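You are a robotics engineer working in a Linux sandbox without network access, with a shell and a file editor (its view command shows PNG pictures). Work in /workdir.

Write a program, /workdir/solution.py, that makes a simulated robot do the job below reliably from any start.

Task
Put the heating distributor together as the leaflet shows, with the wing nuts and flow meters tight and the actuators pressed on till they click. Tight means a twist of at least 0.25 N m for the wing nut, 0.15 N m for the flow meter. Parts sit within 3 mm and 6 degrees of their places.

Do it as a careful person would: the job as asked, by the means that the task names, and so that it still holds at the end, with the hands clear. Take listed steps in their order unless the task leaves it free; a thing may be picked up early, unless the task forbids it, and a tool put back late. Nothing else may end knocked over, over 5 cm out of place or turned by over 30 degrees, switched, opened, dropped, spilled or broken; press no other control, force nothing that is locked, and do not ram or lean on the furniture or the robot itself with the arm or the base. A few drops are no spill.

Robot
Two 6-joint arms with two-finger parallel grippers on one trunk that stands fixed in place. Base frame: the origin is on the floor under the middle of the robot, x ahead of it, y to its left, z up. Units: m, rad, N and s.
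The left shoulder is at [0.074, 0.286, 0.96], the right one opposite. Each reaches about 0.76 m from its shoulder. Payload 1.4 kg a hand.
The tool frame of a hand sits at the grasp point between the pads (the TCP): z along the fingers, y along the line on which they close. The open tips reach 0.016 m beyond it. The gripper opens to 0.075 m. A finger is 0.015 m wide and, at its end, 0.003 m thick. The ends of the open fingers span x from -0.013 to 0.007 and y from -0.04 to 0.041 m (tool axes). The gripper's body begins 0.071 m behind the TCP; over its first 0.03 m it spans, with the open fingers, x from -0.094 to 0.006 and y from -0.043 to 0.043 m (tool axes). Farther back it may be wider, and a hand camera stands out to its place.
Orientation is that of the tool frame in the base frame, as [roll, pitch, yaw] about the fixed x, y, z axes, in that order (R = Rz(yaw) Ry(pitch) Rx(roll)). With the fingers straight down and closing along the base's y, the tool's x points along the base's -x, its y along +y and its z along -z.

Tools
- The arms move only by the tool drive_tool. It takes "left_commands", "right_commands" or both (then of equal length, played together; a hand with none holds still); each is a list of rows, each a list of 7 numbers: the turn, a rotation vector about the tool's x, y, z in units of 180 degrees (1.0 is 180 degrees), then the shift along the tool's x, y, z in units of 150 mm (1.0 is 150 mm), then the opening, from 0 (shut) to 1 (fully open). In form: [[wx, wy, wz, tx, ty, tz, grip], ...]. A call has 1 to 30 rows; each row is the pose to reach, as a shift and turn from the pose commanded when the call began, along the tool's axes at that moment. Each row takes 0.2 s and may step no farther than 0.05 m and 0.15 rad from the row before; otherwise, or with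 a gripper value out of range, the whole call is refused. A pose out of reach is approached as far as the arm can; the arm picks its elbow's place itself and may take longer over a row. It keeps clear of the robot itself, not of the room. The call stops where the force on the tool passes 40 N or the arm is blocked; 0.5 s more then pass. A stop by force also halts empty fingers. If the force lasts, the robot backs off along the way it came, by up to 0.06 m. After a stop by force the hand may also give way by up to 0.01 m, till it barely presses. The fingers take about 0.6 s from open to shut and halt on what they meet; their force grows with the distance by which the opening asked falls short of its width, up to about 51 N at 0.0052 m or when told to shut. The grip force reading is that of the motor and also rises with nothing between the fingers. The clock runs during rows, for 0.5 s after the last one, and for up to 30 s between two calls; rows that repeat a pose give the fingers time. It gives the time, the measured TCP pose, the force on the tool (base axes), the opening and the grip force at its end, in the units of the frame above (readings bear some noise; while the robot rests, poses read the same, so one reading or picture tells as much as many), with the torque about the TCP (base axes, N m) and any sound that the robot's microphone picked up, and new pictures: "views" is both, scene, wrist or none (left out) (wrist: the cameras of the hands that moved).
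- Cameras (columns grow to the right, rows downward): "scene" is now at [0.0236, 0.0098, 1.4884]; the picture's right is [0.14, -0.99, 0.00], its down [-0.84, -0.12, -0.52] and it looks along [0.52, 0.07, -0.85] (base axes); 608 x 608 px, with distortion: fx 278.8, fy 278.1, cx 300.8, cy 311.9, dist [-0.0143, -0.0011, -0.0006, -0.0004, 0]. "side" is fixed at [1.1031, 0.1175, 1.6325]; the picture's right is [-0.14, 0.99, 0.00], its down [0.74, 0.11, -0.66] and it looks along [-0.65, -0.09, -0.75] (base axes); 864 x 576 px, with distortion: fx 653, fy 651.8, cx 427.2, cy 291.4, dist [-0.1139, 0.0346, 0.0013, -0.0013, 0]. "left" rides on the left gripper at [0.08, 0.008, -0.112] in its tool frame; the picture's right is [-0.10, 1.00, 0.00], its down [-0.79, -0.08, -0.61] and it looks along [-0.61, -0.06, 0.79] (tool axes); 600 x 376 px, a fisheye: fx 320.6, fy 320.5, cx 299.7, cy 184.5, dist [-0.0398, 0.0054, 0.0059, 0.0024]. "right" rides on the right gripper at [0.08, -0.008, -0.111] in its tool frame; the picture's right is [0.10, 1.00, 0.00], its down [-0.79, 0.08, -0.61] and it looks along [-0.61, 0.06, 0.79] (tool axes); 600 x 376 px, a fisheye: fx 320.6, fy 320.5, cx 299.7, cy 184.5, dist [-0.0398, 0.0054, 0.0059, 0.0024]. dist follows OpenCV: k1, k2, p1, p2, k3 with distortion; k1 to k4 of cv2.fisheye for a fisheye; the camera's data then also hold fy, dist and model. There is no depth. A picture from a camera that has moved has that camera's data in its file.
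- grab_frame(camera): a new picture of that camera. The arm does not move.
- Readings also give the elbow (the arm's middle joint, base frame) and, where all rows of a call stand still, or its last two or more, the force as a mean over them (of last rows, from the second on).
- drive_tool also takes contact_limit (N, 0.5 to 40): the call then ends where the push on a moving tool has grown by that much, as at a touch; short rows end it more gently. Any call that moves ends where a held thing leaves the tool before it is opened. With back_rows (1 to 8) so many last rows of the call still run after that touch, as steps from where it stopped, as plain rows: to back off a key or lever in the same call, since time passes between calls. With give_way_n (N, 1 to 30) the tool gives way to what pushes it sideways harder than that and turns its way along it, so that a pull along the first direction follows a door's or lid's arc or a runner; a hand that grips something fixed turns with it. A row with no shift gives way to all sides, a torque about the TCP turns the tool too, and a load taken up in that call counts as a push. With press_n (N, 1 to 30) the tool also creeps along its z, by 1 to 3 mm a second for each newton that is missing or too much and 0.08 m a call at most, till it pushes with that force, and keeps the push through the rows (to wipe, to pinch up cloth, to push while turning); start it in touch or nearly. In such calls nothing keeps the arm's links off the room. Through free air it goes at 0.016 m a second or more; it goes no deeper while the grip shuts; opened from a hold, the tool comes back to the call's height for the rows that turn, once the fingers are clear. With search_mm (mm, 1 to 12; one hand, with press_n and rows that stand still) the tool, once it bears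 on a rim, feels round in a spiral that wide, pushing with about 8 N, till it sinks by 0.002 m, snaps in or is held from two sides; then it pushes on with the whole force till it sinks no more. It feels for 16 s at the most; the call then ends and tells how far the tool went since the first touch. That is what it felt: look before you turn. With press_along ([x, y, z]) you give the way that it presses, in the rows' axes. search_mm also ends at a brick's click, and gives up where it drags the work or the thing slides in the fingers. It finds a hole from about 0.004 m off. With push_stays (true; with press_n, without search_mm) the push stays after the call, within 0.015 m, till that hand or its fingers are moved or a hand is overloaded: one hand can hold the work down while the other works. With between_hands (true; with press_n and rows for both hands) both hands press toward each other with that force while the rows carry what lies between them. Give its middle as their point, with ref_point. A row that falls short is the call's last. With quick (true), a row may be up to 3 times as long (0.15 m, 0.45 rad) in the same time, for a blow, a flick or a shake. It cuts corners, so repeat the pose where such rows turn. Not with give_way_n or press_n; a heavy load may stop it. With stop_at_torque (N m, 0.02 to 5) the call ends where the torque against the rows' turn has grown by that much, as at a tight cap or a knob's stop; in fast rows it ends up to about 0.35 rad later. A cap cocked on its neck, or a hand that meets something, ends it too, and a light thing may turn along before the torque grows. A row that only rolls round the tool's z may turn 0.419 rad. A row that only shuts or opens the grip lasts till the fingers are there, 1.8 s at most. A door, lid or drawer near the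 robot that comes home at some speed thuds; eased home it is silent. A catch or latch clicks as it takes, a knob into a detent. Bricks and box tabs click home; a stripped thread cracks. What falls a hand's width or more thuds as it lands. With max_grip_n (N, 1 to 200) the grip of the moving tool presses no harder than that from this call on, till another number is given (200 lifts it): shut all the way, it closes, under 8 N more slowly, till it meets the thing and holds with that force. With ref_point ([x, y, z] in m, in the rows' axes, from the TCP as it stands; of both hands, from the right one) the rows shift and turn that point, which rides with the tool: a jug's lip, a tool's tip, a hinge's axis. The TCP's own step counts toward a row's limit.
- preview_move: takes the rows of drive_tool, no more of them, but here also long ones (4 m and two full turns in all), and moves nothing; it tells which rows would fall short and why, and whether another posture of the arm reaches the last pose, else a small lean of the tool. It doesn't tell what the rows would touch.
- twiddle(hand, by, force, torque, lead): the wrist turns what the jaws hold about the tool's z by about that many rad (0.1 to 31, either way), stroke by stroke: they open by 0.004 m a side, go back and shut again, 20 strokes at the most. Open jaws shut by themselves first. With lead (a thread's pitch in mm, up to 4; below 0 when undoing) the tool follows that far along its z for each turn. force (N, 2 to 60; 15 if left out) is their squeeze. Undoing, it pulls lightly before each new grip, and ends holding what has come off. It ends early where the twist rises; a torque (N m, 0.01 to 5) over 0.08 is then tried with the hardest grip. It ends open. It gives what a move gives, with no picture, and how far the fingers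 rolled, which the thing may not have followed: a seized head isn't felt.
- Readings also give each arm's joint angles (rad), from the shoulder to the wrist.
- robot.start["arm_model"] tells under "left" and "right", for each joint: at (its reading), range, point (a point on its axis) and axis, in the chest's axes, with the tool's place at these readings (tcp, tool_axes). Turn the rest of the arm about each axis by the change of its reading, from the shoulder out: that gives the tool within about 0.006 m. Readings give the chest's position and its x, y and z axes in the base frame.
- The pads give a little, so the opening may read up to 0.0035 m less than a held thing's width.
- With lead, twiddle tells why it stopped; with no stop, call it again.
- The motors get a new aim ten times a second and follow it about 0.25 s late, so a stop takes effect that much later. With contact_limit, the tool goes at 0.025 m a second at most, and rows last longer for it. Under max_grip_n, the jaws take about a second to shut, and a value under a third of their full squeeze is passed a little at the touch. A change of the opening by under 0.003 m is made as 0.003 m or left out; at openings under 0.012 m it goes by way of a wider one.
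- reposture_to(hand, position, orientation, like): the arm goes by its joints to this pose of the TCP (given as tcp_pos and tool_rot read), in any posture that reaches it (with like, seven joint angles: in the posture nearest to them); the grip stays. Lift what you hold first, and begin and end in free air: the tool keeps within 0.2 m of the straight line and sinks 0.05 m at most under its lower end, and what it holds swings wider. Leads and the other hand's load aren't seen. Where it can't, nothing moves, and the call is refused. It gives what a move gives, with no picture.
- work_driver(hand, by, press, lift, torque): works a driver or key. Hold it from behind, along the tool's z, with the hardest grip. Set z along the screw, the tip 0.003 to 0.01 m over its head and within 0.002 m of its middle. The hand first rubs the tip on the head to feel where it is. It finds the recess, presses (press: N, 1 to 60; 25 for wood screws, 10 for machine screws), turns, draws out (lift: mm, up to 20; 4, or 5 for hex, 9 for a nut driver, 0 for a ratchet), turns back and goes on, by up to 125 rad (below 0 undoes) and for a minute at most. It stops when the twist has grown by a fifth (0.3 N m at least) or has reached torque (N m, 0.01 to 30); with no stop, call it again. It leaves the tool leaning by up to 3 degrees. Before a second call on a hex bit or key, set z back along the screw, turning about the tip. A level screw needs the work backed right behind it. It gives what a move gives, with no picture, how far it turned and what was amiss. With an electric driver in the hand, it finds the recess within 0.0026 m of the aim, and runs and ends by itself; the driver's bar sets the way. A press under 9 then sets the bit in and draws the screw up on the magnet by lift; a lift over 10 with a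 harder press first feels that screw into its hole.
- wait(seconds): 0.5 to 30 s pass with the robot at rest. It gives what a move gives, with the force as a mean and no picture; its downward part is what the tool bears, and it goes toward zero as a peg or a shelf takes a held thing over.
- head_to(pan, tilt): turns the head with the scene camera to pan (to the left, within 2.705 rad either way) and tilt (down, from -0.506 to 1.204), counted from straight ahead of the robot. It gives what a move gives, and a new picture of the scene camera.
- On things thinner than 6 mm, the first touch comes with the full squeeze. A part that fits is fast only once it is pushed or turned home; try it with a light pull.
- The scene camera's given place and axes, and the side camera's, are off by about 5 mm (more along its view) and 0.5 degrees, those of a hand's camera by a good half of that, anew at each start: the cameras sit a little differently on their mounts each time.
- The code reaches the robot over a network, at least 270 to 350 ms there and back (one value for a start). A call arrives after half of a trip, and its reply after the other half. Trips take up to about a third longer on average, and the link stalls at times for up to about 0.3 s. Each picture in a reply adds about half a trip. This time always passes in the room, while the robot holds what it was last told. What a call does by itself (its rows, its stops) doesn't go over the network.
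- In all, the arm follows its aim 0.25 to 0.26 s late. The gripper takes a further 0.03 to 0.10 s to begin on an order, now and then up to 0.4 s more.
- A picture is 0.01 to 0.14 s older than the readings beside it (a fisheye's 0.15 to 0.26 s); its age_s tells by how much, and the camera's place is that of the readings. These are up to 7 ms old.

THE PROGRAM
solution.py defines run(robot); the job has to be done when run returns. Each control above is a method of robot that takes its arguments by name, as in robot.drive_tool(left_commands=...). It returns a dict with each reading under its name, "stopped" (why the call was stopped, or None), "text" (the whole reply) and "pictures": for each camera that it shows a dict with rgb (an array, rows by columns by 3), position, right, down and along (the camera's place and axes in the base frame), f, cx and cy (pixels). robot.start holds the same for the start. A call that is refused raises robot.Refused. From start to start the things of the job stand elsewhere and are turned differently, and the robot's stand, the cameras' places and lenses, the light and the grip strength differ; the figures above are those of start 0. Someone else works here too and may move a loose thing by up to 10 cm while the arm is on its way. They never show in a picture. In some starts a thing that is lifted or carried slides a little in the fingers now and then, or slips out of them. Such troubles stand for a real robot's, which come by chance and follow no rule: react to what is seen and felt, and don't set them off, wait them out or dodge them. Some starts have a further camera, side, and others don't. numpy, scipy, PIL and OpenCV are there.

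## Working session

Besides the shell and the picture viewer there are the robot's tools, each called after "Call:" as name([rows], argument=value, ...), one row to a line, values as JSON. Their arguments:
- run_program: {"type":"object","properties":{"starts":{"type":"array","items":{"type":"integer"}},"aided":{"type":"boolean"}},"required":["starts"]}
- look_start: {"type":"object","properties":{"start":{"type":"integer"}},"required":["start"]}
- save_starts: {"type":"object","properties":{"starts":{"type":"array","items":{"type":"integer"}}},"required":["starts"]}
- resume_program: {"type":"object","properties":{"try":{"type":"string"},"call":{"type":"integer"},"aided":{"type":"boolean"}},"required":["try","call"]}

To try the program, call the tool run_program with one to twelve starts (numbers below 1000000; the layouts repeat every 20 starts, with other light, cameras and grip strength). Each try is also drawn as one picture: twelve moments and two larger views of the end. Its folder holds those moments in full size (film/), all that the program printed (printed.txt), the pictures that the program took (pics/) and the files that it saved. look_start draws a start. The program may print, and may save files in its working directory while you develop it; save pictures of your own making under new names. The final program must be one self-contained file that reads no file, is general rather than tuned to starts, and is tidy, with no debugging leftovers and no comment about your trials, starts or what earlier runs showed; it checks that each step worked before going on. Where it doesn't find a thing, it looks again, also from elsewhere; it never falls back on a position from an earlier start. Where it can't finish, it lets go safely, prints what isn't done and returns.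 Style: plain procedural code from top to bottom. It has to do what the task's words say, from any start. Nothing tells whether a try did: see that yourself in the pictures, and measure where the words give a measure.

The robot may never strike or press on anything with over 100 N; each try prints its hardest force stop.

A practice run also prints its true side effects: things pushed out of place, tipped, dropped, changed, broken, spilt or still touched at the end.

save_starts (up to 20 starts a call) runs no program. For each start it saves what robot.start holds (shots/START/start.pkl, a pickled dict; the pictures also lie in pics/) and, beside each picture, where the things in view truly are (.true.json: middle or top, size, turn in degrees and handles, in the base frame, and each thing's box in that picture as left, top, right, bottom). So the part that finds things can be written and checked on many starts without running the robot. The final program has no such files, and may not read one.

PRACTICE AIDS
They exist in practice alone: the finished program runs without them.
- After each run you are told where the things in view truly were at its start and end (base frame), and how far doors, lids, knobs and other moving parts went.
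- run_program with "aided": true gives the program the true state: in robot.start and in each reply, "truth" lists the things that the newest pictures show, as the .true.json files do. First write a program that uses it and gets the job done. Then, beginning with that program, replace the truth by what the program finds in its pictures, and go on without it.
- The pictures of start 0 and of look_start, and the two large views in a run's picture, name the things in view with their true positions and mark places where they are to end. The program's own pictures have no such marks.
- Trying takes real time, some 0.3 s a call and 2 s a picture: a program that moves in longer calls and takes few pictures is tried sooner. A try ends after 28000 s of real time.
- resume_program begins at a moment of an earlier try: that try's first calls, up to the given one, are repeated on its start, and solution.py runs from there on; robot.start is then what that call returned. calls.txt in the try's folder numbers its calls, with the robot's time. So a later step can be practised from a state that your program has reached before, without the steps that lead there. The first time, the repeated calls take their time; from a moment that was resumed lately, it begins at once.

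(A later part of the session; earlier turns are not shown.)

```bash
cd /workdir && cat src/p1_base.py src/p2_shapes.py
```

```text
"""Assemble the heating distributor: bars, straps, wing nuts, flow meters, actuators.

Lengths are in metres unless a name or docstring says mm. A pose is a 4x4 matrix in the base frame.
"""
import functools
import itertools
from types import SimpleNamespace

import cv2
import numpy as np
from scipy import ndimage
from scipy.optimize import least_squares
from scipy.spatial import ConvexHull
from scipy.spatial.transform import Rotation

TABLE = 0.74
HANDS = ('left', 'right')
X, Y, Z = np.eye(3)
S = SimpleNamespace()


class Setback(Exception):
    """A step did not work out; the caller looks again and retries."""


def failure(hand, text):
    """A setback for which the hand's last target is to blame, so that the next plan prefers another."""
    S.arm[hand].failures += [S.arm[hand].target] * (S.arm[hand].target is not None)
    return Setback(text)


# ---------------------------------------------------------------- geometry

def unit(v):
    return v / (np.linalg.norm(v, axis=-1, keepdims=True) + 1e-12)


def spin(axis, angle):
    """Rotation matrix about the x (0), y (1) or z (2) axis."""
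    i, j = (axis + 1) % 3, (axis + 2) % 3
    matrix = np.eye(3)
    matrix[i, i] = matrix[j, j] = np.cos(angle)
    matrix[j, i] = np.sin(angle)
    matrix[i, j] = -matrix[j, i]
    return matrix


def pose(position=(0, 0, 0), rotation=np.eye(3)):
    matrix = np.eye(4)
    matrix[:3, :3], matrix[:3, 3] = rotation, position
    return matrix


def inverse(a):
    return pose(-a[:3, :3].T @ a[:3, 3], a[:3, :3].T)


def apply(a, points):
    return np.asarray(points, float) @ a[:3, :3].T + a[:3, 3]


def to_vector(a):
    return np.r_[a[:3, 3], Rotation.from_matrix(a[:3, :3]).as_rotvec()]


def from_vector(v):
    return pose(v[:3], Rotation.from_rotvec(np.array(v[3:], float)).as_matrix())


def lifted(a, height):
    return pose(Z * height) @ a


def backed(a, distance):
    return a @ pose(-Z * distance)


def turned_about(where, centre, angle):
    return pose(centre, spin(2, angle)) @ pose(-centre) @ where


def apart(a, b):
    """Distance and angle between two poses."""
    step = to_vector(inverse(a) @ b)
    return np.linalg.norm(step[:3]), np.linalg.norm(step[3:])


def heading(v):
    return np.arctan2(v[1], v[0])


def levelled(where):
    return pose(np.r_[where[:2, 3], TABLE], spin(2, heading(where[:3, 0])))


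# ---------------------------------------------------------------- arm kinematics
# Joints: base yaw, shoulder, elbow, wrist pitch, wrist yaw, roll.

BASE = {'left': np.array([0.06, 0.3, 0.96]), 'right': np.array([0.06, -0.3, 0.96])}
SIGN = {'left': np.array([-1, 1, 1, 1, -1, -1]), 'right': np.ones(6)}
LOW = np.array([-2.5, -1.535, 0.33, -1.535, -1.535, -2.059])
HIGH = np.array([2.5, 2.059, 3.054, 1.535, 1.535, 2.059])
AXES = (2, 1, 1, 1, 0, 2)
LINKS = np.array([[0.02, 0, 0], [0, 0, 0.264], [-0.06, 0, 0.245], [0, 0, 0.074], [0, 0, 0], [0.044, 0, 0.1663]])
FRICTION = np.array([[-4.8, -24, -20, -15, -13.7, -12], [3.4, 17, 14, 14, 12.7, 10]]) / 1000
STIFFNESS = np.array([80, 80, 80, 10, 10, 10])
BAR_CENTRE, BAR_WEIGHT = np.array([-0.016, 0, 0]), 7.5
BACKLASH = np.array([0.0029, 0.001, 0.0004, 0.0008, 0.0023, 0.0008])


def chain(hand, q):
    """The tool pose, and a point on and the direction of each joint axis."""
    rotation, point, points, axes = S.arm[hand].base[:3, :3], apply(S.arm[hand].base, BASE[hand]), [], []
    for axis, angle, link in zip(AXES, q, LINKS):
        points.append(point)
        axes.append(rotation[:, axis])
        rotation = rotation @ spin(axis, angle)
        point = point + rotation @ link
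    return pose(point, rotation), np.array(points), np.array(axes)


def forward(hand, q):
    return chain(hand, q)[0]


def as_read(hand, q):
    """The tool pose that the robot itself reckons from its motors' angles."""
    return inverse(S.arm[hand].base) @ forward(hand, q)


def offsets(hand, q):
    """By how much the joints stand off their motors' angles: a constant, and the sag under the arm's weight."""
    moments = np.cumsum(([8.5, 5.3, 1.76] * np.sin(np.cumsum(q[1:4]) - [0, 0.24, 0]))[::-1])[::-1]
    return S.arm[hand].offset + np.r_[0, [0.0007, 0.0003, 0.005] * (moments - [7.7, 5.2, 0]), 0, 0]


def solve_many(hand, tools):
    """Joint angles for an array of tool poses; a pose out of reach gets a straight elbow."""
    tools = inverse(S.arm[hand].base) @ tools
    rotation = tools[..., :3, :3]
    wrist = tools[..., :3, 3] - rotation @ LINKS[5] - BASE[hand]
    yaw = np.arctan2(wrist[..., 1], wrist[..., 0])
    ahead = np.cos(yaw) * rotation[..., 0, 2] + np.sin(yaw) * rotation[..., 1, 2]
    aside = np.cos(yaw)[..., None] * rotation[..., 1, :] - np.sin(yaw)[..., None] * rotation[..., 0, :]
    pitch = np.arctan2(ahead, rotation[..., 2, 2]) % (2 * np.pi)
    out = np.hypot(wrist[..., 0], wrist[..., 1]) - LINKS[0, 0] - LINKS[3, 2] * np.sin(pitch)
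    up = wrist[..., 2] - LINKS[3, 2] * np.cos(pitch)
    upper, fore = LINKS[1, 2], np.hypot(LINKS[2, 0], LINKS[2, 2])
    bend = np.arccos(np.clip((out ** 2 + up ** 2 - upper ** 2 - fore ** 2) / (2 * upper * fore), -1, 1))
    shoulder = np.arctan2(out, up) - np.arctan2(fore * np.sin(bend), upper + fore * np.cos(bend))
    elbow = bend + np.arctan2(-LINKS[2, 0], LINKS[2, 2])
    return np.stack([yaw, shoulder, elbow, pitch - shoulder - elbow, -np.arcsin(np.clip(aside[..., 2], -1, 1)),
                     np.arctan2(aside[..., 0], aside[..., 1])], -1)


def solve_joints(hand, tool, margin=0.0):
    """Joint angles that reach a tool pose and stay `margin` inside their limits, or None."""
    q = solve_many(hand, tool)
    return q if slack(hand, q) >= margin else None


def slack(hand, q):
    """How far the joints are from their limits, as the motors read them; 0.01 m of spare reach counts as 0.1 rad."""
    read = q - S.arm[hand].offset
    return np.minimum(np.minimum(read - LOW, HIGH - read).min(-1), 0.64 * (read[..., 2] - 0.24) ** 2)


def pointing(azimuth, tilt=0.0, roll=0.0):
    """Tool rotation with the fingers down, tipped towards an azimuth; at no roll the camera trails."""
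    return spin(2, azimuth) @ spin(1, -tilt) @ spin(2, roll) @ np.diag([-1.0, 1, -1])


def bearing(hand, point):
    return heading(point - BASE[hand])


def radius(hand, point):
    return np.linalg.norm((point - BASE[hand])[:2])


# ---------------------------------------------------------------- moving the arms
# A joint stops short of its aim by its friction and yields to loads, so the aims run ahead of the path.

def begin(robot):
    S.robot, S.reply, S.things, S.arm, S.balance = robot, robot.start, [], {}, {}
    S.random, S.head, S.blanks, S.snapped = np.random.default_rng(0), np.eye(4), [], False
    for hand in HANDS:
        S.arm[hand] = SimpleNamespace(offset=np.zeros(6), base=np.eye(4), mount=np.eye(4), side=np.zeros(6),
                                      lag=FRICTION.copy(), aim=None, width=0.075, load=None, hold=None, taken=None,
                                      weight=0.0, target=None, failures=[])
        take_over(hand)


def jacobian(hand, q, point):
    _, points, axes = chain(hand, q)
    return np.hstack([np.cross(axes, point - points), axes]).T


def readings(hand):
    """The motors' angles, refined by the steadier reading of the tool's pose."""
    q = SIGN[hand] * (np.array(S.reply[hand + '_joint angles'])[[0, 1, 3, 4, 5, 6]] - [0, 0, 0, 0, np.pi / 2, 0])
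    tool, weight = as_read(hand, q), np.repeat([8.0, 1.5], 3)
    turn = Rotation.from_euler('xyz', S.reply[hand + '_tool_rot']) * Rotation.from_matrix(tool[:3, :3].T)
    miss = weight * np.r_[S.reply[hand + '_tcp_pos'] - tool[:3, 3], turn.as_rotvec()]
    effect = weight[:, None] * jacobian(hand, q, forward(hand, q)[:3, 3])
    return q + np.linalg.solve(effect.T @ effect + 0.2 * np.eye(6), effect.T @ miss)


def joints(hand):
    q = readings(hand)
    return q + offsets(hand, q) - BACKLASH * S.arm[hand].side


def tool_pose(hand):
    return forward(hand, joints(hand))


def opening(hand):
    return S.reply[hand + '_opening']


def take_over(hand):
    """Command the pose that the arm has, so that its aim is known again."""
    S.arm[hand].aim = readings(hand)
    tool = as_read(hand, S.arm[hand].aim)
    try:
        S.reply = S.robot.reposture_to(hand=hand, position=tool[:3, 3].tolist(), like=list(S.reply[hand + '_joint angles']),
                                       orientation=Rotation.from_matrix(tool[:3, :3]).as_euler('xyz').tolist())
    except S.robot.Refused:
        pass


def drive(hand, aims, width=None, **options):
    """Send motor aims as rows. Returns whether all of them were played."""
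    arm = S.arm[hand]
    steps = [] if width is None or abs(width - arm.width) < 0.001 else [arm.aim]
    arm.width = arm.width if width is None else float(np.clip(width, 0, 0.075))
    for before, after in zip([arm.aim] + list(aims), aims):
        distance, angle = apart(forward(hand, before), forward(hand, after))
        count = int(max(distance / 0.04, angle / 0.125, np.abs(after - before).max() / 0.2)) + 1
        steps += list(np.linspace(before, after, count + 1)[1:])
    for first in range(0, len(steps), 30):
        part, start = steps[first:first + 30], inverse(forward(hand, arm.aim))
        rows = [np.r_[to_vector(start @ forward(hand, q))[[3, 4, 5, 0, 1, 2]], arm.width] for q in part]
        rows = np.array(rows) / [np.pi, np.pi, np.pi, 0.15, 0.15, 0.15, 0.075]
        S.reply = S.robot.drive_tool(**{hand + '_commands': rows.tolist()}, **options)
        arm.aim = part[-1]
        done = not S.reply['stopped'] and 'out of reach' not in S.reply['text']
        S.snapped |= 'snap' in S.reply['text'] or 'click' in S.reply['text']
        slipped = 'left the tool' in (S.reply['stopped'] or '')
        if not done:
            take_over(hand)
        if arm.load and not arm.width and (slipped or opening(hand) < 0.003):
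            lost, arm.load, arm.weight = arm.load, None, 0
            lost.pose, lost.seen = fallen(lost.kind, tool_pose(hand) @ arm.hold), 1.0
            raise Setback('the %s slipped from the fingers' % lost.kind)
        if not done:
            return False
    return True


def aim_for(hand, q, lead, push=0.0):
    """The aim that brings the joints to `q` from the side `lead`, bearing the load and pushing down (per joint, in N)."""
    arm, tool = S.arm[hand], forward(hand, q)
    aim = q - offsets(hand, q) + arm.lag.mean(0) + lead * (arm.lag[1] - arm.lag[0]) / 2
    aim += BACKLASH * np.where(lead == 0, arm.side, lead) - push * jacobian(hand, q, tool[:3, 3])[2] / STIFFNESS
    if arm.weight:
        aim += arm.weight * jacobian(hand, q, apply(tool @ arm.hold, BAR_CENTRE))[2] / STIFFNESS
    return np.clip(aim, LOW + 0.01, HIGH - 0.01)


def follow(hand, path, width=None, free=True, push=0.0, pushing=False):
    """Move through joint positions, one row each. A free move teaches how far the joints lag.

    A push builds up over the first rows, unless the hand is pushing already.
    """
    arm = S.arm[hand]
    before = readings(hand)
    start = last = joints(hand)
    lead, side, aims = np.zeros(6), arm.side, []
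    for q in path:
        moving = np.abs(q - last) > 0.0011
        lead, last = np.where(moving, np.sign(q - last), lead), np.where(moving, q, last)
        aims += [] if aims or pushing else [aim_for(hand, start, 0.7 * lead)]
        aims.append(aim_for(hand, q, lead, push * (1 if pushing else min(1, len(aims) / min(len(path), 4)))))
    done = drive(hand, aims + aims[-1:], width)
    moved = readings(hand) - before
    arm.side = np.where(np.abs(np.array(path) - start).max(0) > 0.03, lead, np.clip(side + moved / BACKLASH, -1, 1))
    if free and done:
        miss = np.clip(path[-1] - joints(hand), -0.02, 0.02)
        arm.lag = np.clip(arm.lag + 0.4 * miss * [lead < 0, lead > 0], FRICTION - 0.02, FRICTION + 0.02)
    return done


def straight(hand, start, goal, stride=0.01):
    """Joint positions along a straight line of the tool, or None."""
    distance, angle = apart(start, goal)
    count = int(max(distance / stride, angle / (6 * stride))) + 1
    step = to_vector(inverse(start) @ goal)
    path = [solve_joints(hand, start @ from_vector(step * k / count)) for k in range(1, count + 1)]
    return None if any(q is None for q in path) else path


def shift(hand, goal, stride=0.01, **options):
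    path = straight(hand, tool_pose(hand), goal, stride)
    if path is None:
        raise failure(hand, 'the %s arm cannot go straight to its goal' % hand)
    return follow(hand, path, **options)


def settle(hand, goal, point, way, within, slop=(0.004, 0.03)):
    """Bring a point of the tool frame onto the line along `way` through its goal.

    The last millimetres are left to the wrist, which sticks least. `slop` is the error along the line and the
    angle that may remain.
    """
    across = np.eye(3) - np.outer(way, way)
    for attempt in range(7):
        q = joints(hand)
        tool = forward(hand, q)
        miss = apply(goal, point) - apply(tool, point)
        rough = abs(miss @ way) > slop[0] or apart(tool, goal)[1] > slop[1] or np.linalg.norm(across @ miss) > 0.005
        if rough and attempt < 3:
            shift(hand, goal, 0.005)
        elif np.linalg.norm(across @ miss) > within:
            effect = across @ jacobian(hand, q, apply(tool, point))[:3, 3:5]
            q[3:5] += np.linalg.solve(effect.T @ effect + 1e-4 * np.eye(2), effect.T @ miss)
            follow(hand, [q])
        else:
            break


def set_jaws(hand, width, force=200):
    """Open or shut the fingers, with the joints slack."""
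    drive(hand, [aim_for(hand, joints(hand), np.zeros(6))] * 2, width, max_grip_n=force)


# ---------------------------------------------------------------- shapes, as sets of convex solids (given in mm)

WOOD, STEEL, BRASS, RED, BLUE, WHITE, GREY, BEECH, GLASS, HAND = range(10)
ALONG_X = spin(1, np.pi / 2)


def solid(corners, stuff, pitch=3.0):
    """A convex solid, with samples (point, direction, both face normals) every `pitch` mm of its edges."""
    corners = np.array(corners, float) / 1000
    hull, samples = ConvexHull(corners), []
    for i, (triangle, neighbours) in enumerate(zip(hull.simplices, hull.neighbors)):
        for k, j in enumerate(neighbours):
            a, b = corners[np.delete(triangle, k)]
            normals, length = hull.equations[[i, j], :3], np.linalg.norm(b - a)
            if pitch and j > i and normals[0] @ normals[1] < 0.99999 and length > 0.0008:
                count = max(1, round(1000 * length / pitch))
                samples += [np.r_[a + (b - a) * (n + 0.5) / count, (b - a) / length, normals.ravel()]
                            for n in range(count)]
    distinct = np.unique(hull.equations.round(5) + 0.0, axis=0, return_index=True)[1]
    return SimpleNamespace(planes=hull.equations[distinct], edges=np.reshape(samples, (-1, 12)),
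                           triangles=corners[hull.simplices], stuff=stuff)


def box(xs, ys, zs, stuff, pitch=3.0):
    return solid(list(itertools.product(xs, ys, zs)), stuff, pitch)


def rod(rings, stuff, at=(0, 0, 0), turn=np.eye(3), sides=20, pitch=2.0):
    """A body of revolution through rings of (radius, height)."""
    grow = 1 if sides < 10 else 2 / (1 + np.cos(np.pi / sides))
    corners = [spin(2, 2 * np.pi * k / sides) @ (grow * r, 0, z) for r, z in rings for k in range(sides)]
    return solid(apply(pose(at, turn), corners), stuff, pitch)


def shape(solids):
    triangles = np.vstack([s.triangles for s in solids])
    low, high = triangles.min((0, 1)), triangles.max((0, 1))
    return SimpleNamespace(planes=np.vstack([s.planes for s in solids]), triangles=triangles,
                           first=np.cumsum([0] + [len(s.planes) for s in solids[:-1]]),
                           stuff=np.array([s.stuff for s in solids]), edges=np.vstack([s.edges for s in solids]),
                           edge_stuff=np.repeat([s.stuff for s in solids], [len(s.edges) for s in solids]),
                           low=low, high=high, corners=np.array(list(itertools.product(*zip(low, high)))))


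def skin(form, pitch):
    """Points about `pitch` apart all over a shape."""
    points = [form.triangles.reshape(-1, 3)]
    for corners in form.triangles:
        n = int(np.linalg.norm(corners - corners[[1, 2, 0]], axis=1).max() / pitch) + 1
        points.append(np.array([(i, j, n - i - j) for i in range(n + 1) for j in range(n + 1 - i)]) / n @ corners)
    points = np.vstack(points)
    return points[np.unique((points / pitch).round(), axis=0, return_index=True)[1]]


def stand_shape():
    """Origin on the table under the middle; FLOW lies at +y and the valve ends go to -x."""
    solids = [box((-135, 135), (-98, 98), (0, 18), WOOD),
              box((-88.1, 88.1), (18.9, 91.1), (18, 18.3), RED), box((-88.1, 88.1), (-91.1, -18.9), (18, 18.3), BLUE)]
    for side in (-1, 1):
        across = (side * 95, side * 115)
        solids += [box(across, (-75, 75), (18, 50), STEEL, 6), box(across, (-93, 93), (18, 21), STEEL, 0),
                   rod([(3.9, 50), (3.9, 105), (3, 106)], STEEL, (side * 105, 0, 0), sides=12, pitch=3)]
        solids += [box(across, (y - 2, y + 2), (50, 70), STEEL, 0) for y in (-75, -35, 35, 75)]
    return shape(solids)


def bar_shape(colour):
    """Origin in the middle of the tube, bosses up, valve end at -x."""
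    section = [(y * a, z * b) for y, z in ((16.9, 12), (15.5, 15.5), (12, 16.9)) for a in (-1, 1) for b in (-1, 1)]
    solids = [solid([(x, y, z) for x in (-119, 119) for y, z in section], STEEL, 6),
              rod([(21, 119), (21, 130)], BRASS, turn=ALONG_X, sides=8), box((130, 138), (-7.3, 7.3), (-7.3, 7.3), BRASS),
              rod([(21, -130), (21, -119)], BRASS, turn=ALONG_X, sides=8),
              rod([(13.9, -168), (13.9, -130)], STEEL, turn=ALONG_X, sides=14, pitch=4),
              box((-172, -127.3), (-5.3, 5.3), (23.8, 33.8), colour)]
    solids += [box((-90, 90), (side * 16.9, side * 17.1), (-5.2, 5.2), colour, 5) for side in (-1, 1)]
    for x in (-50, 0, 50):
        r = 13 if colour == RED else 13.9
        solids += [rod([(10, -41), (10, -16.9)], BRASS, (x, 0, 0), sides=10, pitch=4),
                   rod([(r, 16.9), (r, 27.3), (r - 0.7, 28)], BRASS, (x, 0, 0))]
    return shape(solids)


def strap_shape():
    """Origin on the table under the hole, length along y."""
    hole = [(4.9 * np.cos(a), 4.9 * np.sin(a)) for a in np.linspace(0, 2 * np.pi, 13)]
    rim = [(11, 0), (11, 6), (11, 77), (0, 77), (-11, 77), (-11, 6), (-11, 0)]
    rim += [(-x, -y) for x, y in rim[1:]]
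    plate = [solid([(x, y, z) for x, y in hole[k:k + 2] + rim[k:k + 2] for z in (12, 15)], STEEL) for k in range(12)]
    return shape(plate + [box((-11, 11), (side * 74, side * 77), (0, 12), STEEL) for side in (-1, 1)])


def nut_shape():
    """Like the other small parts: origin in the middle of the underside, axis along z. Wings along x."""
    outline = [(7, 2.3), (17.3, 7.8), (20.7, 16.5), (17.7, 21.2), (12, 20.2), (6, 9.5)]
    wings = [solid([(side * x, y, z) for x, z in outline for y in (-2.1, 2.1)], STEEL, 1.2) for side in (-1, 1)]
    return shape([rod([(8.2, 0), (8.2, 9.2)], STEEL, pitch=1.5)] + wings)


def meter_shape():
    return shape([rod([(5.9, 0), (6.8, 1), (6.8, 11)], BRASS, sides=14), rod([(11.6, 11), (11.6, 16)], BRASS, sides=12),
                  rod([(11.5, 16), (13, 17.5), (13, 32.5), (11.5, 34)], RED),
                  rod([(7.2, 34), (7.2, 62), (5.2, 64)], GLASS, sides=14)])


def actuator_shape():
    return shape([rod([(18, 0), (18, 14.7)], GREY, sides=24),
                  rod([(18, 14.7), (20, 17.2), (20, 45.6), (16.4, 50)], WHITE, sides=24),
                  rod([(7.4, 50), (7.4, 52.5)], BLUE, sides=14)])


@functools.lru_cache(None)
def finger_shape(width):
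    """Both fingers in the tool frame at an opening in mm."""
    tip = [(5.9, 0, 16), (5.9, 3, 16), (-7.5, 0, 14.5), (-7.5, 2, 14.5)]
    knee = [(7, 0, -11), (-25.9, 0, -11), (6.1, 7.6, -11), (-25.9, 4, -11)]
    root = [(7, 4, -50), (7.1, 22.5, -50), (-54, 0, -50), (-54, 20, -50)]
    return shape([solid([(x, side * (width / 2 + y), z) for x, y, z in corners], HAND, pitch)
                  for side in (-1, 1) for corners, pitch in ((tip + knee, 1.5), (knee + root, 3))])


@functools.lru_cache(None)
def palm_shape(width):
    """Finger carriers, body and camera in the tool frame."""
    reach = max(43, width / 2 + 30)
    return shape([box((-95, 8), (-reach, reach), (-71, -52), HAND, 0), box((-94, 8), (-44, 44), (-101, -71), HAND, 0)])


CAMERA = shape([solid([(x, y, z) for x, z in ((69.7, -120), (90.3, -104), (85.6, -140.5), (106, -124.6)) for y in (-21, 21)],
                      HAND, 0), box((-15, 72), (-15, 15), (-134, -114), HAND, 0)])
SHAPES = {'stand': stand_shape(), 'red bar': bar_shape(RED), 'blue bar': bar_shape(BLUE), 'strap': strap_shape(),
          'nut': nut_shape(), 'meter': meter_shape(), 'actuator': actuator_shape(),
          'holder': shape([box((-92, 92), (-28, 28), (0, 22), BEECH)]),
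          'rest': shape([box((-115, 115), (-72, 72), (0, 8), BEECH)]
                        + [box((side * 95, side * 115), (-72, 72), (0, 37), BEECH) for side in (-1, 1)]),
          'leaflet': shape([solid([(x, y, z) for x in (-215, 215) for y, z in ((0, 0), (175, 255), (195, 255), (195, 0))], WHITE, 10)])}
TRUNK = shape([box((-80, 145), (-445, 445), (815, 875), HAND, 0), box((-70, 70), (-70, 70), (0, 1500), HAND, 0)])


class Thing:
    """Something on the table. `seen`: from how far a hand last saw it. `place`: its pose on its base, once there."""
    place, seen, turned, done = None, 1.0, 0.0, False


def add_thing(kind, where):
    thing = Thing()
    thing.kind, thing.pose, thing.shape, thing.evicted = kind, where, SHAPES[kind], []
    S.things.append(thing)
    return thing


def things_of(*kinds):
    return [thing for thing in S.things if thing.kind in kinds]


def centre_of(form, where):
    return apply(where, (form.low + form.high) / 2)


def middle(thing):
    return centre_of(thing.shape, thing.pose)
```

```bash
cd /workdir && cat src/p3_vision.py src/p3b_match.py
```

```text
# ---------------------------------------------------------------- pictures

# Mean and spread of log(R/G), log(B/G) and log(G) for each stuff, counted from the table's wood.
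TINT = np.array([[0, 0, -.05], [-.15, .23, -.25], [.07, -.35, -.3], [.9, .28, -.85], [-.64, .76, -.45], [-.14, .215, .57],
                 [-.18, .26, .05], [.11, -.07, -.1], [-.09, .19, .12], [-.14, .22, -.6]], np.float32)
SPREAD = np.array([[.04, .055, .3], [.045, .055, .35], [.08, .1, .5], [.22, .12, .5], [.15, .15, .4], [.04, .05, .2],
                   [.04, .05, .27], [.04, .055, .35], [.08, .06, .25], [.045, .055, .35]], np.float32)


def look(camera):
    """A new picture, with the camera's corrected pose."""
    picture = S.robot.grab_frame(camera=camera)['pictures'][camera]
    left, _, right = np.linalg.svd(np.array([picture['right'], picture['down'], picture['along']]).T)
    view = SimpleNamespace(camera=camera, rgb=picture['rgb'], lens=picture, screens=[], match=None,
                           pose=pose(picture['position'], left @ right))
    view.linear = cv2.GaussianBlur((view.rgb.astype(np.float32) / 255) ** 2.2, (0, 0), 0.6)
    if camera in HANDS:
        arm, width = S.arm[camera], round(1000 * opening(camera))
        view.joints = readings(camera) - BACKLASH * arm.side
        view.mount = inverse(as_read(camera, readings(camera))) @ view.pose
        view.tool = tool_pose(camera)
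        view.pose = view.tool @ arm.mount @ view.mount
        view.screens = [(finger_shape(width), view.tool), (palm_shape(width), view.tool)]
    else:
        view.pose = S.head @ view.pose
    return view


def project(view, local):
    """Pixels of points in the camera's frame."""
    lens, k = view.lens, view.lens['dist']
    if lens['model'] == 'fisheye':
        off = np.hypot(local[..., 0], local[..., 1]) + 1e-12
        angle = np.arctan2(off, local[..., 2])
        flat = local[..., :2] * (angle * np.polyval([k[3], k[2], k[1], k[0], 1], angle ** 2) / off)[..., None]
    else:
        a, b = local[..., 0] / local[..., 2], local[..., 1] / local[..., 2]
        r = a * a + b * b
        scale = np.polyval([k[4], k[1], k[0], 1], r)
        flat = np.stack([a * scale + 2 * k[2] * a * b + k[3] * (r + 2 * a * a),
                         b * scale + k[2] * (r + 2 * b * b) + 2 * k[3] * a * b], -1)
    return flat * [lens['f'], lens['fy']] + [lens['cx'], lens['cy']]


def pixels(view, points):
    return project(view, apply(inverse(view.pose), points))


def in_frame(view, points, border=5):
    local = apply(inverse(view.pose), points)
    at = project(view, local)
    return (unit(local)[..., 2] > 0.3) & np.all((at > border) & (at < np.array(view.rgb.shape[1::-1]) - border), -1)


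def rays(view, at):
    """Directions in the base frame through pixels."""
    lens, at = view.lens, np.array(at, float)
    matrix = np.array([[lens['f'], 0, lens['cx']], [0, lens['fy'], lens['cy']], [0, 0, 1]])
    undistort = cv2.fisheye.undistortPoints if lens['model'] == 'fisheye' else cv2.undistortPoints
    flat = undistort(at.reshape(-1, 1, 2), matrix, np.array(lens['dist'], float)).reshape(at.shape)
    return unit(np.concatenate([flat, np.ones_like(flat[..., :1])], -1)) @ view.pose[:3, :3].T


def on_plane(view, at, height):
    ray = rays(view, at)
    return view.pose[:3, 3] + ray * ((height - view.pose[2, 3]) / np.minimum(ray[..., 2:], -1e-3))


def cast(scene, origin, directions):
    """Distance to and stuff of what rays hit first among (shape, pose) pairs; wood where they hit nothing."""
    nearest, stuff = np.full(len(directions), np.inf), np.full(len(directions), WOOD)
    for form, where in scene:
        start, along = apply(inverse(where), origin), directions @ where[:3, :3] + 1e-12
        ends = np.sort([(form.low - start) / along, (form.high - start) / along], axis=0)
        near = np.nonzero(ends[0].max(1) <= ends[1].min(1))[0]
        slope = along[near] @ form.planes[:, :3].T + 1e-15
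        meet = -(form.planes[:, :3] @ start + form.planes[:, 3]) / slope
        enter = np.maximum.reduceat(np.where(slope < 0, meet, -np.inf), form.first, axis=1)
        leave = np.minimum.reduceat(np.where(slope > 0, meet, np.inf), form.first, axis=1)
        enter[(enter > leave) | (enter < 0)] = np.inf
        hit = enter.min(1) < nearest[near]
        nearest[near[hit]], stuff[near[hit]] = enter.min(1)[hit], form.stuff[enter.argmin(1)[hit]]
    return nearest, stuff


def tints(rgb):
    level = np.log(rgb + 10.0)
    return np.stack([level[..., 0] - level[..., 1], level[..., 2] - level[..., 1], level[..., 1]], -1)


# ---------------------------------------------------------------- fitting a shape's outline to a picture

def outline(view, form, where, others):
    """Visible edge samples between two stuffs: the samples, stuff inside and outside, and the way outwards."""
    edges = form.edges
    sight = edges[:, :3] - apply(inverse(where), view.pose[:3, 3])
    rim = ((sight * edges[:, 6:9]).sum(1) < 0) != ((sight * edges[:, 9:]).sum(1) < 0)
    rim &= in_frame(view, apply(where, edges[:, :3]))
    edges, sight, own = edges[rim], sight[rim], form.edge_stuff[rim]
    distance = np.linalg.norm(sight, axis=1)
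    out = unit(np.cross(sight, edges[:, 3:6]))
    out *= np.sign((out * (edges[:, 6:9] + edges[:, 9:])).sum(1) + 1e-9)[:, None]
    probes = np.vstack([unit(sight) + out * k / view.lens['f'] for k in (-0.05, -1.5, 1.5)])
    depth, stuff = cast([(form, where)] + others, view.pose[:3, 3], unit(probes) @ where[:3, :3].T)
    depth, stuff = depth.reshape(3, -1), stuff.reshape(3, -1)
    seen = (depth[0] > distance - 0.002) & (depth[2] > distance - 0.004)
    seen &= (stuff[0] == own) & (stuff[1] == own) & (stuff[2] != own)
    return edges[seen], own[seen], stuff[2, seen], out[seen]


def find_edges(view, form, where, others, reach):
    """For each outline sample: how the pose moves it, how far off the picture's edge is, and how clear it is."""
    edges, inner, outer, out = outline(view, form, where, others)
    if not len(edges):
        return np.zeros((0, 6)), np.zeros(0), np.zeros(0)
    relative = inverse(view.pose) @ where
    local = apply(relative, edges[:, :3])
    at = project(view, local)
    flow = np.stack([(project(view, local + 1e-5 * relative[:3, k]) - at) / 1e-5 for k in range(3)], -1)
    along = unit(np.einsum('nij,nj->ni', flow, edges[:, 3:6]))
    normal = along[:, ::-1] * [1, -1]
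    normal *= np.sign(np.einsum('ni,nij,nj->n', normal, flow, out))[:, None]
    pull = np.einsum('ni,nij->nj', normal, flow)
    steps = np.arange(-reach - 2, reach + 2.1, 0.5)
    line = at[:, None] + steps[:, None] * normal[:, None]
    profile = np.mean([cv2.remap(view.linear, (line + k * along[:, None]).astype(np.float32), None, cv2.INTER_LINEAR,
                                 borderMode=cv2.BORDER_REPLICATE) for k in (-1, 0, 1)], axis=0)
    shown = 255 * profile ** (1 / 2.2)
    tint, contrast = tints(shown), TINT[inner] - TINT[outer]
    weight = contrast / (SPREAD[inner] ** 2 + SPREAD[outer] ** 2)
    likeness = np.einsum('nsk,nk->ns', tint[:, :-8] - tint[:, 8:], weight / (weight * contrast).sum(1)[:, None])
    slope = np.linalg.norm(profile[:, 5:-3] - profile[:, 3:-5], axis=2)
    sharp = np.linalg.norm(shown[:, 5:-3] - shown[:, 3:-5], axis=2)
    peak = (slope[:, 1:-1] >= slope[:, :-2]) & (slope[:, 1:-1] > slope[:, 2:])
    clear = (np.clip((likeness - 0.15) / 0.4, 0, 1) * sharp / (sharp + 8))[:, 1:-1] * peak
    rows, best = np.arange(len(edges)), (clear * np.exp(-0.5 * (steps[5:-5] / reach) ** 2)).argmax(1)
    a, b, c = (slope[rows, best + k] for k in range(3))
    off = steps[5:-5][best] + 0.5 * np.clip(0.5 * (a - c) / np.minimum(a - 2 * b + c, -1e-6), -1, 1)
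    return np.hstack([pull, np.cross(edges[:, :3], pull)]), off, clear[rows, best]


def fit(sightings, guess, doubt, reaches=(10, 7, 5, 3, 2, 2)):
    """Refine a pose. A sighting is (view, shape, shape's pose relative to the fitted one, things in the way).

    `doubt` is the spread of the guess along and about its own axes; the whole outline may also look a little fat
    or lean. Gives the pose, the share and number of outline samples that agree, and the pose's covariance.
    """
    where, prior = guess, np.diag(1 / np.square([*doubt, 0.7]))
    for reach in reaches:
        parts = []
        for view, form, relative, others in sightings:
            motion, off, clear = find_edges(view, form, where @ relative, others, reach)
            pull = motion[:, :3] @ relative[:3, :3].T
            turn = motion[:, 3:] @ relative[:3, :3].T + np.cross(relative[:3, 3], pull)
            parts.append(np.column_stack([pull, turn, np.ones(len(off)), off, clear]))
        parts = np.vstack(parts)
        motion, off, clear = parts[:, :7], parts[:, 7], parts[:, 8]
        step, strayed = np.zeros(7), np.r_[to_vector(inverse(guess) @ where), 0]
        for scale in np.geomspace(reach, max(0.5, reach / 5), 6):
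            weight = clear / (1 + ((off - motion @ step) / scale) ** 2) ** 2 / max(1, reach / 3) ** 2
            information = motion.T @ (motion * weight[:, None]) + prior
            step = np.linalg.solve(information, motion.T @ (weight * off) - prior @ strayed)
        where = where @ from_vector(step[:6])
    hits = ((np.abs(off - motion @ step) < 1) & (clear > 0.2)).sum()
    return SimpleNamespace(pose=where, share=hits / max(1, len(off)), hits=hits, spread=np.linalg.inv(information)[:6, :6], fat=step[6])


def scene_around(view, *left_out):
    """What may hide a thing or lie behind it in a view."""
    return view.screens + [(thing.shape, thing.pose) for thing in S.things if thing not in left_out]


def fit_thing(view, thing, doubt, reaches=(10, 7, 5, 3, 2, 2), guess=None):
    sighting = (view, thing.shape, np.eye(4), scene_around(view, thing))
    return fit([sighting], thing.pose if guess is None else guess, doubt, reaches)


def find_rim(view, where, radius, reach):
    """Where the rim round a pose's z axis is seen, as a shift along its x and y within `reach`, and how clearly."""
    angles = np.linspace(0, 2 * np.pi, 36, endpoint=False)
    circle = np.column_stack([np.cos(angles), np.sin(angles), 0 * angles])
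    shifts = np.stack(np.meshgrid(*[np.arange(-r, r + 1e-6, 0.0002) for r in reach], [0]), -1).reshape(-1, 1, 3)
    shown = np.log(view.linear + 0.003)
    inner, outer = [cv2.remap(shown, pixels(view, apply(where, shifts + circle * (radius + side))).astype(np.float32), None,
                              cv2.INTER_LINEAR) for side in (-0.0006, 0.0006)]
    step = (outer - inner).mean(2)
    step = np.abs(ndimage.uniform_filter1d(step, 3, axis=1, mode='wrap'))
    clear = (step / (step + 0.3)).mean(1)
    return shifts[clear.argmax(), 0], clear.max()


# ---------------------------------------------------------------- searching a picture for a shape

def matches(view):
    """How well each stuff explains each pixel, from 0 to 1."""
    if view.match is None:
        tint = tints(255 * view.linear ** (1 / 2.2))
        sample = tint[::4, ::4].reshape(-1, 3)
        woody = sample[(np.abs(sample - [0.14, -0.28, 4.8]) < [0.13, 0.14, 0.7]).all(1)]
        if len(woody) > 1200 or view.camera not in S.balance:
            S.balance[view.camera] = np.median(np.vstack([woody, [0.12, -0.22, 4.8]]), 0).astype(np.float32)
        tint -= S.balance[view.camera]
        misfit = np.array([np.square((tint - mean) / spread) @ np.ones(3, np.float32) for mean, spread in zip(TINT, SPREAD)])
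        view.match = np.exp((misfit.min(0) - misfit) / 4)
    return view.match


def gains(view, *left_out):
    """How much better each stuff explains each pixel than the table, the floor and the known things do.

    The hand's layer tells which pixels are not hidden by it.
    """
    rows, columns = view.rgb.shape[:2]
    at = np.stack(np.meshgrid(np.arange(1, columns + 2, 3), np.arange(1, rows + 2, 3)), -1)
    eye, directions = view.pose[:3, 3], rays(view, at.reshape(-1, 2))
    depth, stuff = cast(scene_around(view, *left_out), eye, directions)
    ground = eye + directions * (TABLE - eye[2]) / np.minimum(directions[:, 2:], -1e-3)
    stuff[np.isinf(depth) & (on_map(S.table, ground) < -0.01)] = STEEL
    stuff = stuff.reshape(at.shape[:2]).repeat(3, 0).repeat(3, 1)[:rows, :columns]
    match = matches(view)
    explained = np.max([match[k] * cv2.dilate(np.uint8(stuff == k), np.ones((3, 3))) for k in np.unique(stuff)], 0)
    gain = np.where(stuff == WOOD, match - explained, np.maximum(match - 1.4 * explained, -0.4) * (stuff != HAND))
    gain[HAND] = stuff != HAND
    return np.pad(gain[:, 1:-1, 1:-1], ((0, 0), (1, 1), (1, 1)))


def template(view, form, where):
    """Points on a shape and just round it as the camera sees it, with their stuffs and weights."""
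    eye, corners = view.pose[:3, 3], apply(where, form.corners)
    ahead = corners.mean(0) - eye
    across = unit(np.cross(ahead, where[:3, np.argmax(form.high - form.low)] + 0.01 * Z))
    axes = np.array([across, unit(np.cross(ahead, across))])
    flat = (corners - eye) @ axes.T * (ahead @ ahead / np.maximum((corners - eye) @ ahead, 0.3 * ahead @ ahead))[:, None]
    pitch = np.sqrt(np.prod(np.ptp(flat, axis=0)) / 500)
    grid = np.stack(np.meshgrid(*[np.arange(low - 3 * pitch, high + 3 * pitch, pitch)
                                  for low, high in zip(flat.min(0), flat.max(0))]), -1)
    directions = unit(ahead + grid.reshape(-1, 2) @ axes)
    depth, stuff = cast([(form, where)], eye, directions)
    spread = cv2.dilate(stuff.reshape(grid.shape[:2]).astype(np.uint8), np.ones((5, 5))).ravel()
    inside, ring = stuff != WOOD, (stuff == WOOD) & (spread != WOOD)
    stuff = np.where(inside, stuff, spread)
    weight = inside / np.sqrt(np.bincount(stuff[inside], minlength=len(TINT)) + 1)[stuff]
    weight = 0.6 * weight / weight.sum() - 0.4 * ring / ring.sum()
    points = eye + directions * np.where(np.isfinite(depth), depth, ahead @ ahead / (directions @ ahead))[:, None]
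    return points[weight != 0], stuff[weight != 0], weight[weight != 0]


def slide(view, gain, form, guess, reach, count):
    """The best score, at most 1, of a pose slid over the table by up to `reach`, and that pose."""
    points, stuff, weight = template(view, form, guess)
    sight = unit(points.mean(0) - view.pose[:3, 3])
    ahead, sag = unit(sight * [1, 1, 0]), 0.15 * (view.camera in HANDS) * np.hypot(*sight[:2])
    ways = reach * np.array([np.cross(Z, ahead), (sag * Z - sight[2] * ahead) / np.hypot(sight[2], np.sqrt(0.15 * sag))])
    anchors = pixels(view, points + (np.array(list(itertools.product((-1, 0, 1), repeat=2))) @ ways)[:, None])
    steps = np.linspace(-1, 1, count)
    blend = np.column_stack([steps * (steps - 1) / 2, 1 - steps ** 2, steps * (steps + 1) / 2])
    column, row = np.moveaxis(np.rint(np.tensordot(np.kron(blend, blend), anchors, 1)).astype(int), -1, 0)
    row, column = row.clip(0, gain.shape[1] - 1), column.clip(0, gain.shape[2] - 1)
    scores = gain[stuff, row, column] @ weight / np.maximum(0.5, gain[HAND, row, column] @ weight.clip(0) / 0.6) ** 0.7
    return scores.max(), pose(steps[list(divmod(scores.argmax(), count))] @ ways) @ guess


def search(view, gain, form, guesses, reach, turn):
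    """The best (score, pose) near guesses that lie `turn` apart in heading."""
    stride = 0.3 * np.sort(form.high - form.low)[1]
    found = [slide(view, gain, form, guess, reach, 2 * int(reach / stride + 0.99) + 1) for guess in guesses]
    for keep, part in ((4, 1 / 3), (1, 1 / 9)):
        found = [slide(view, gain, form, turned_about(where, centre_of(form, where), k * part * turn), 4 * part * stride, 9)
                 for _, where in sorted(found, key=lambda pair: -pair[0])[:keep] for k in (-1, 0, 1)]
    return max(found, key=lambda pair: pair[0])
```

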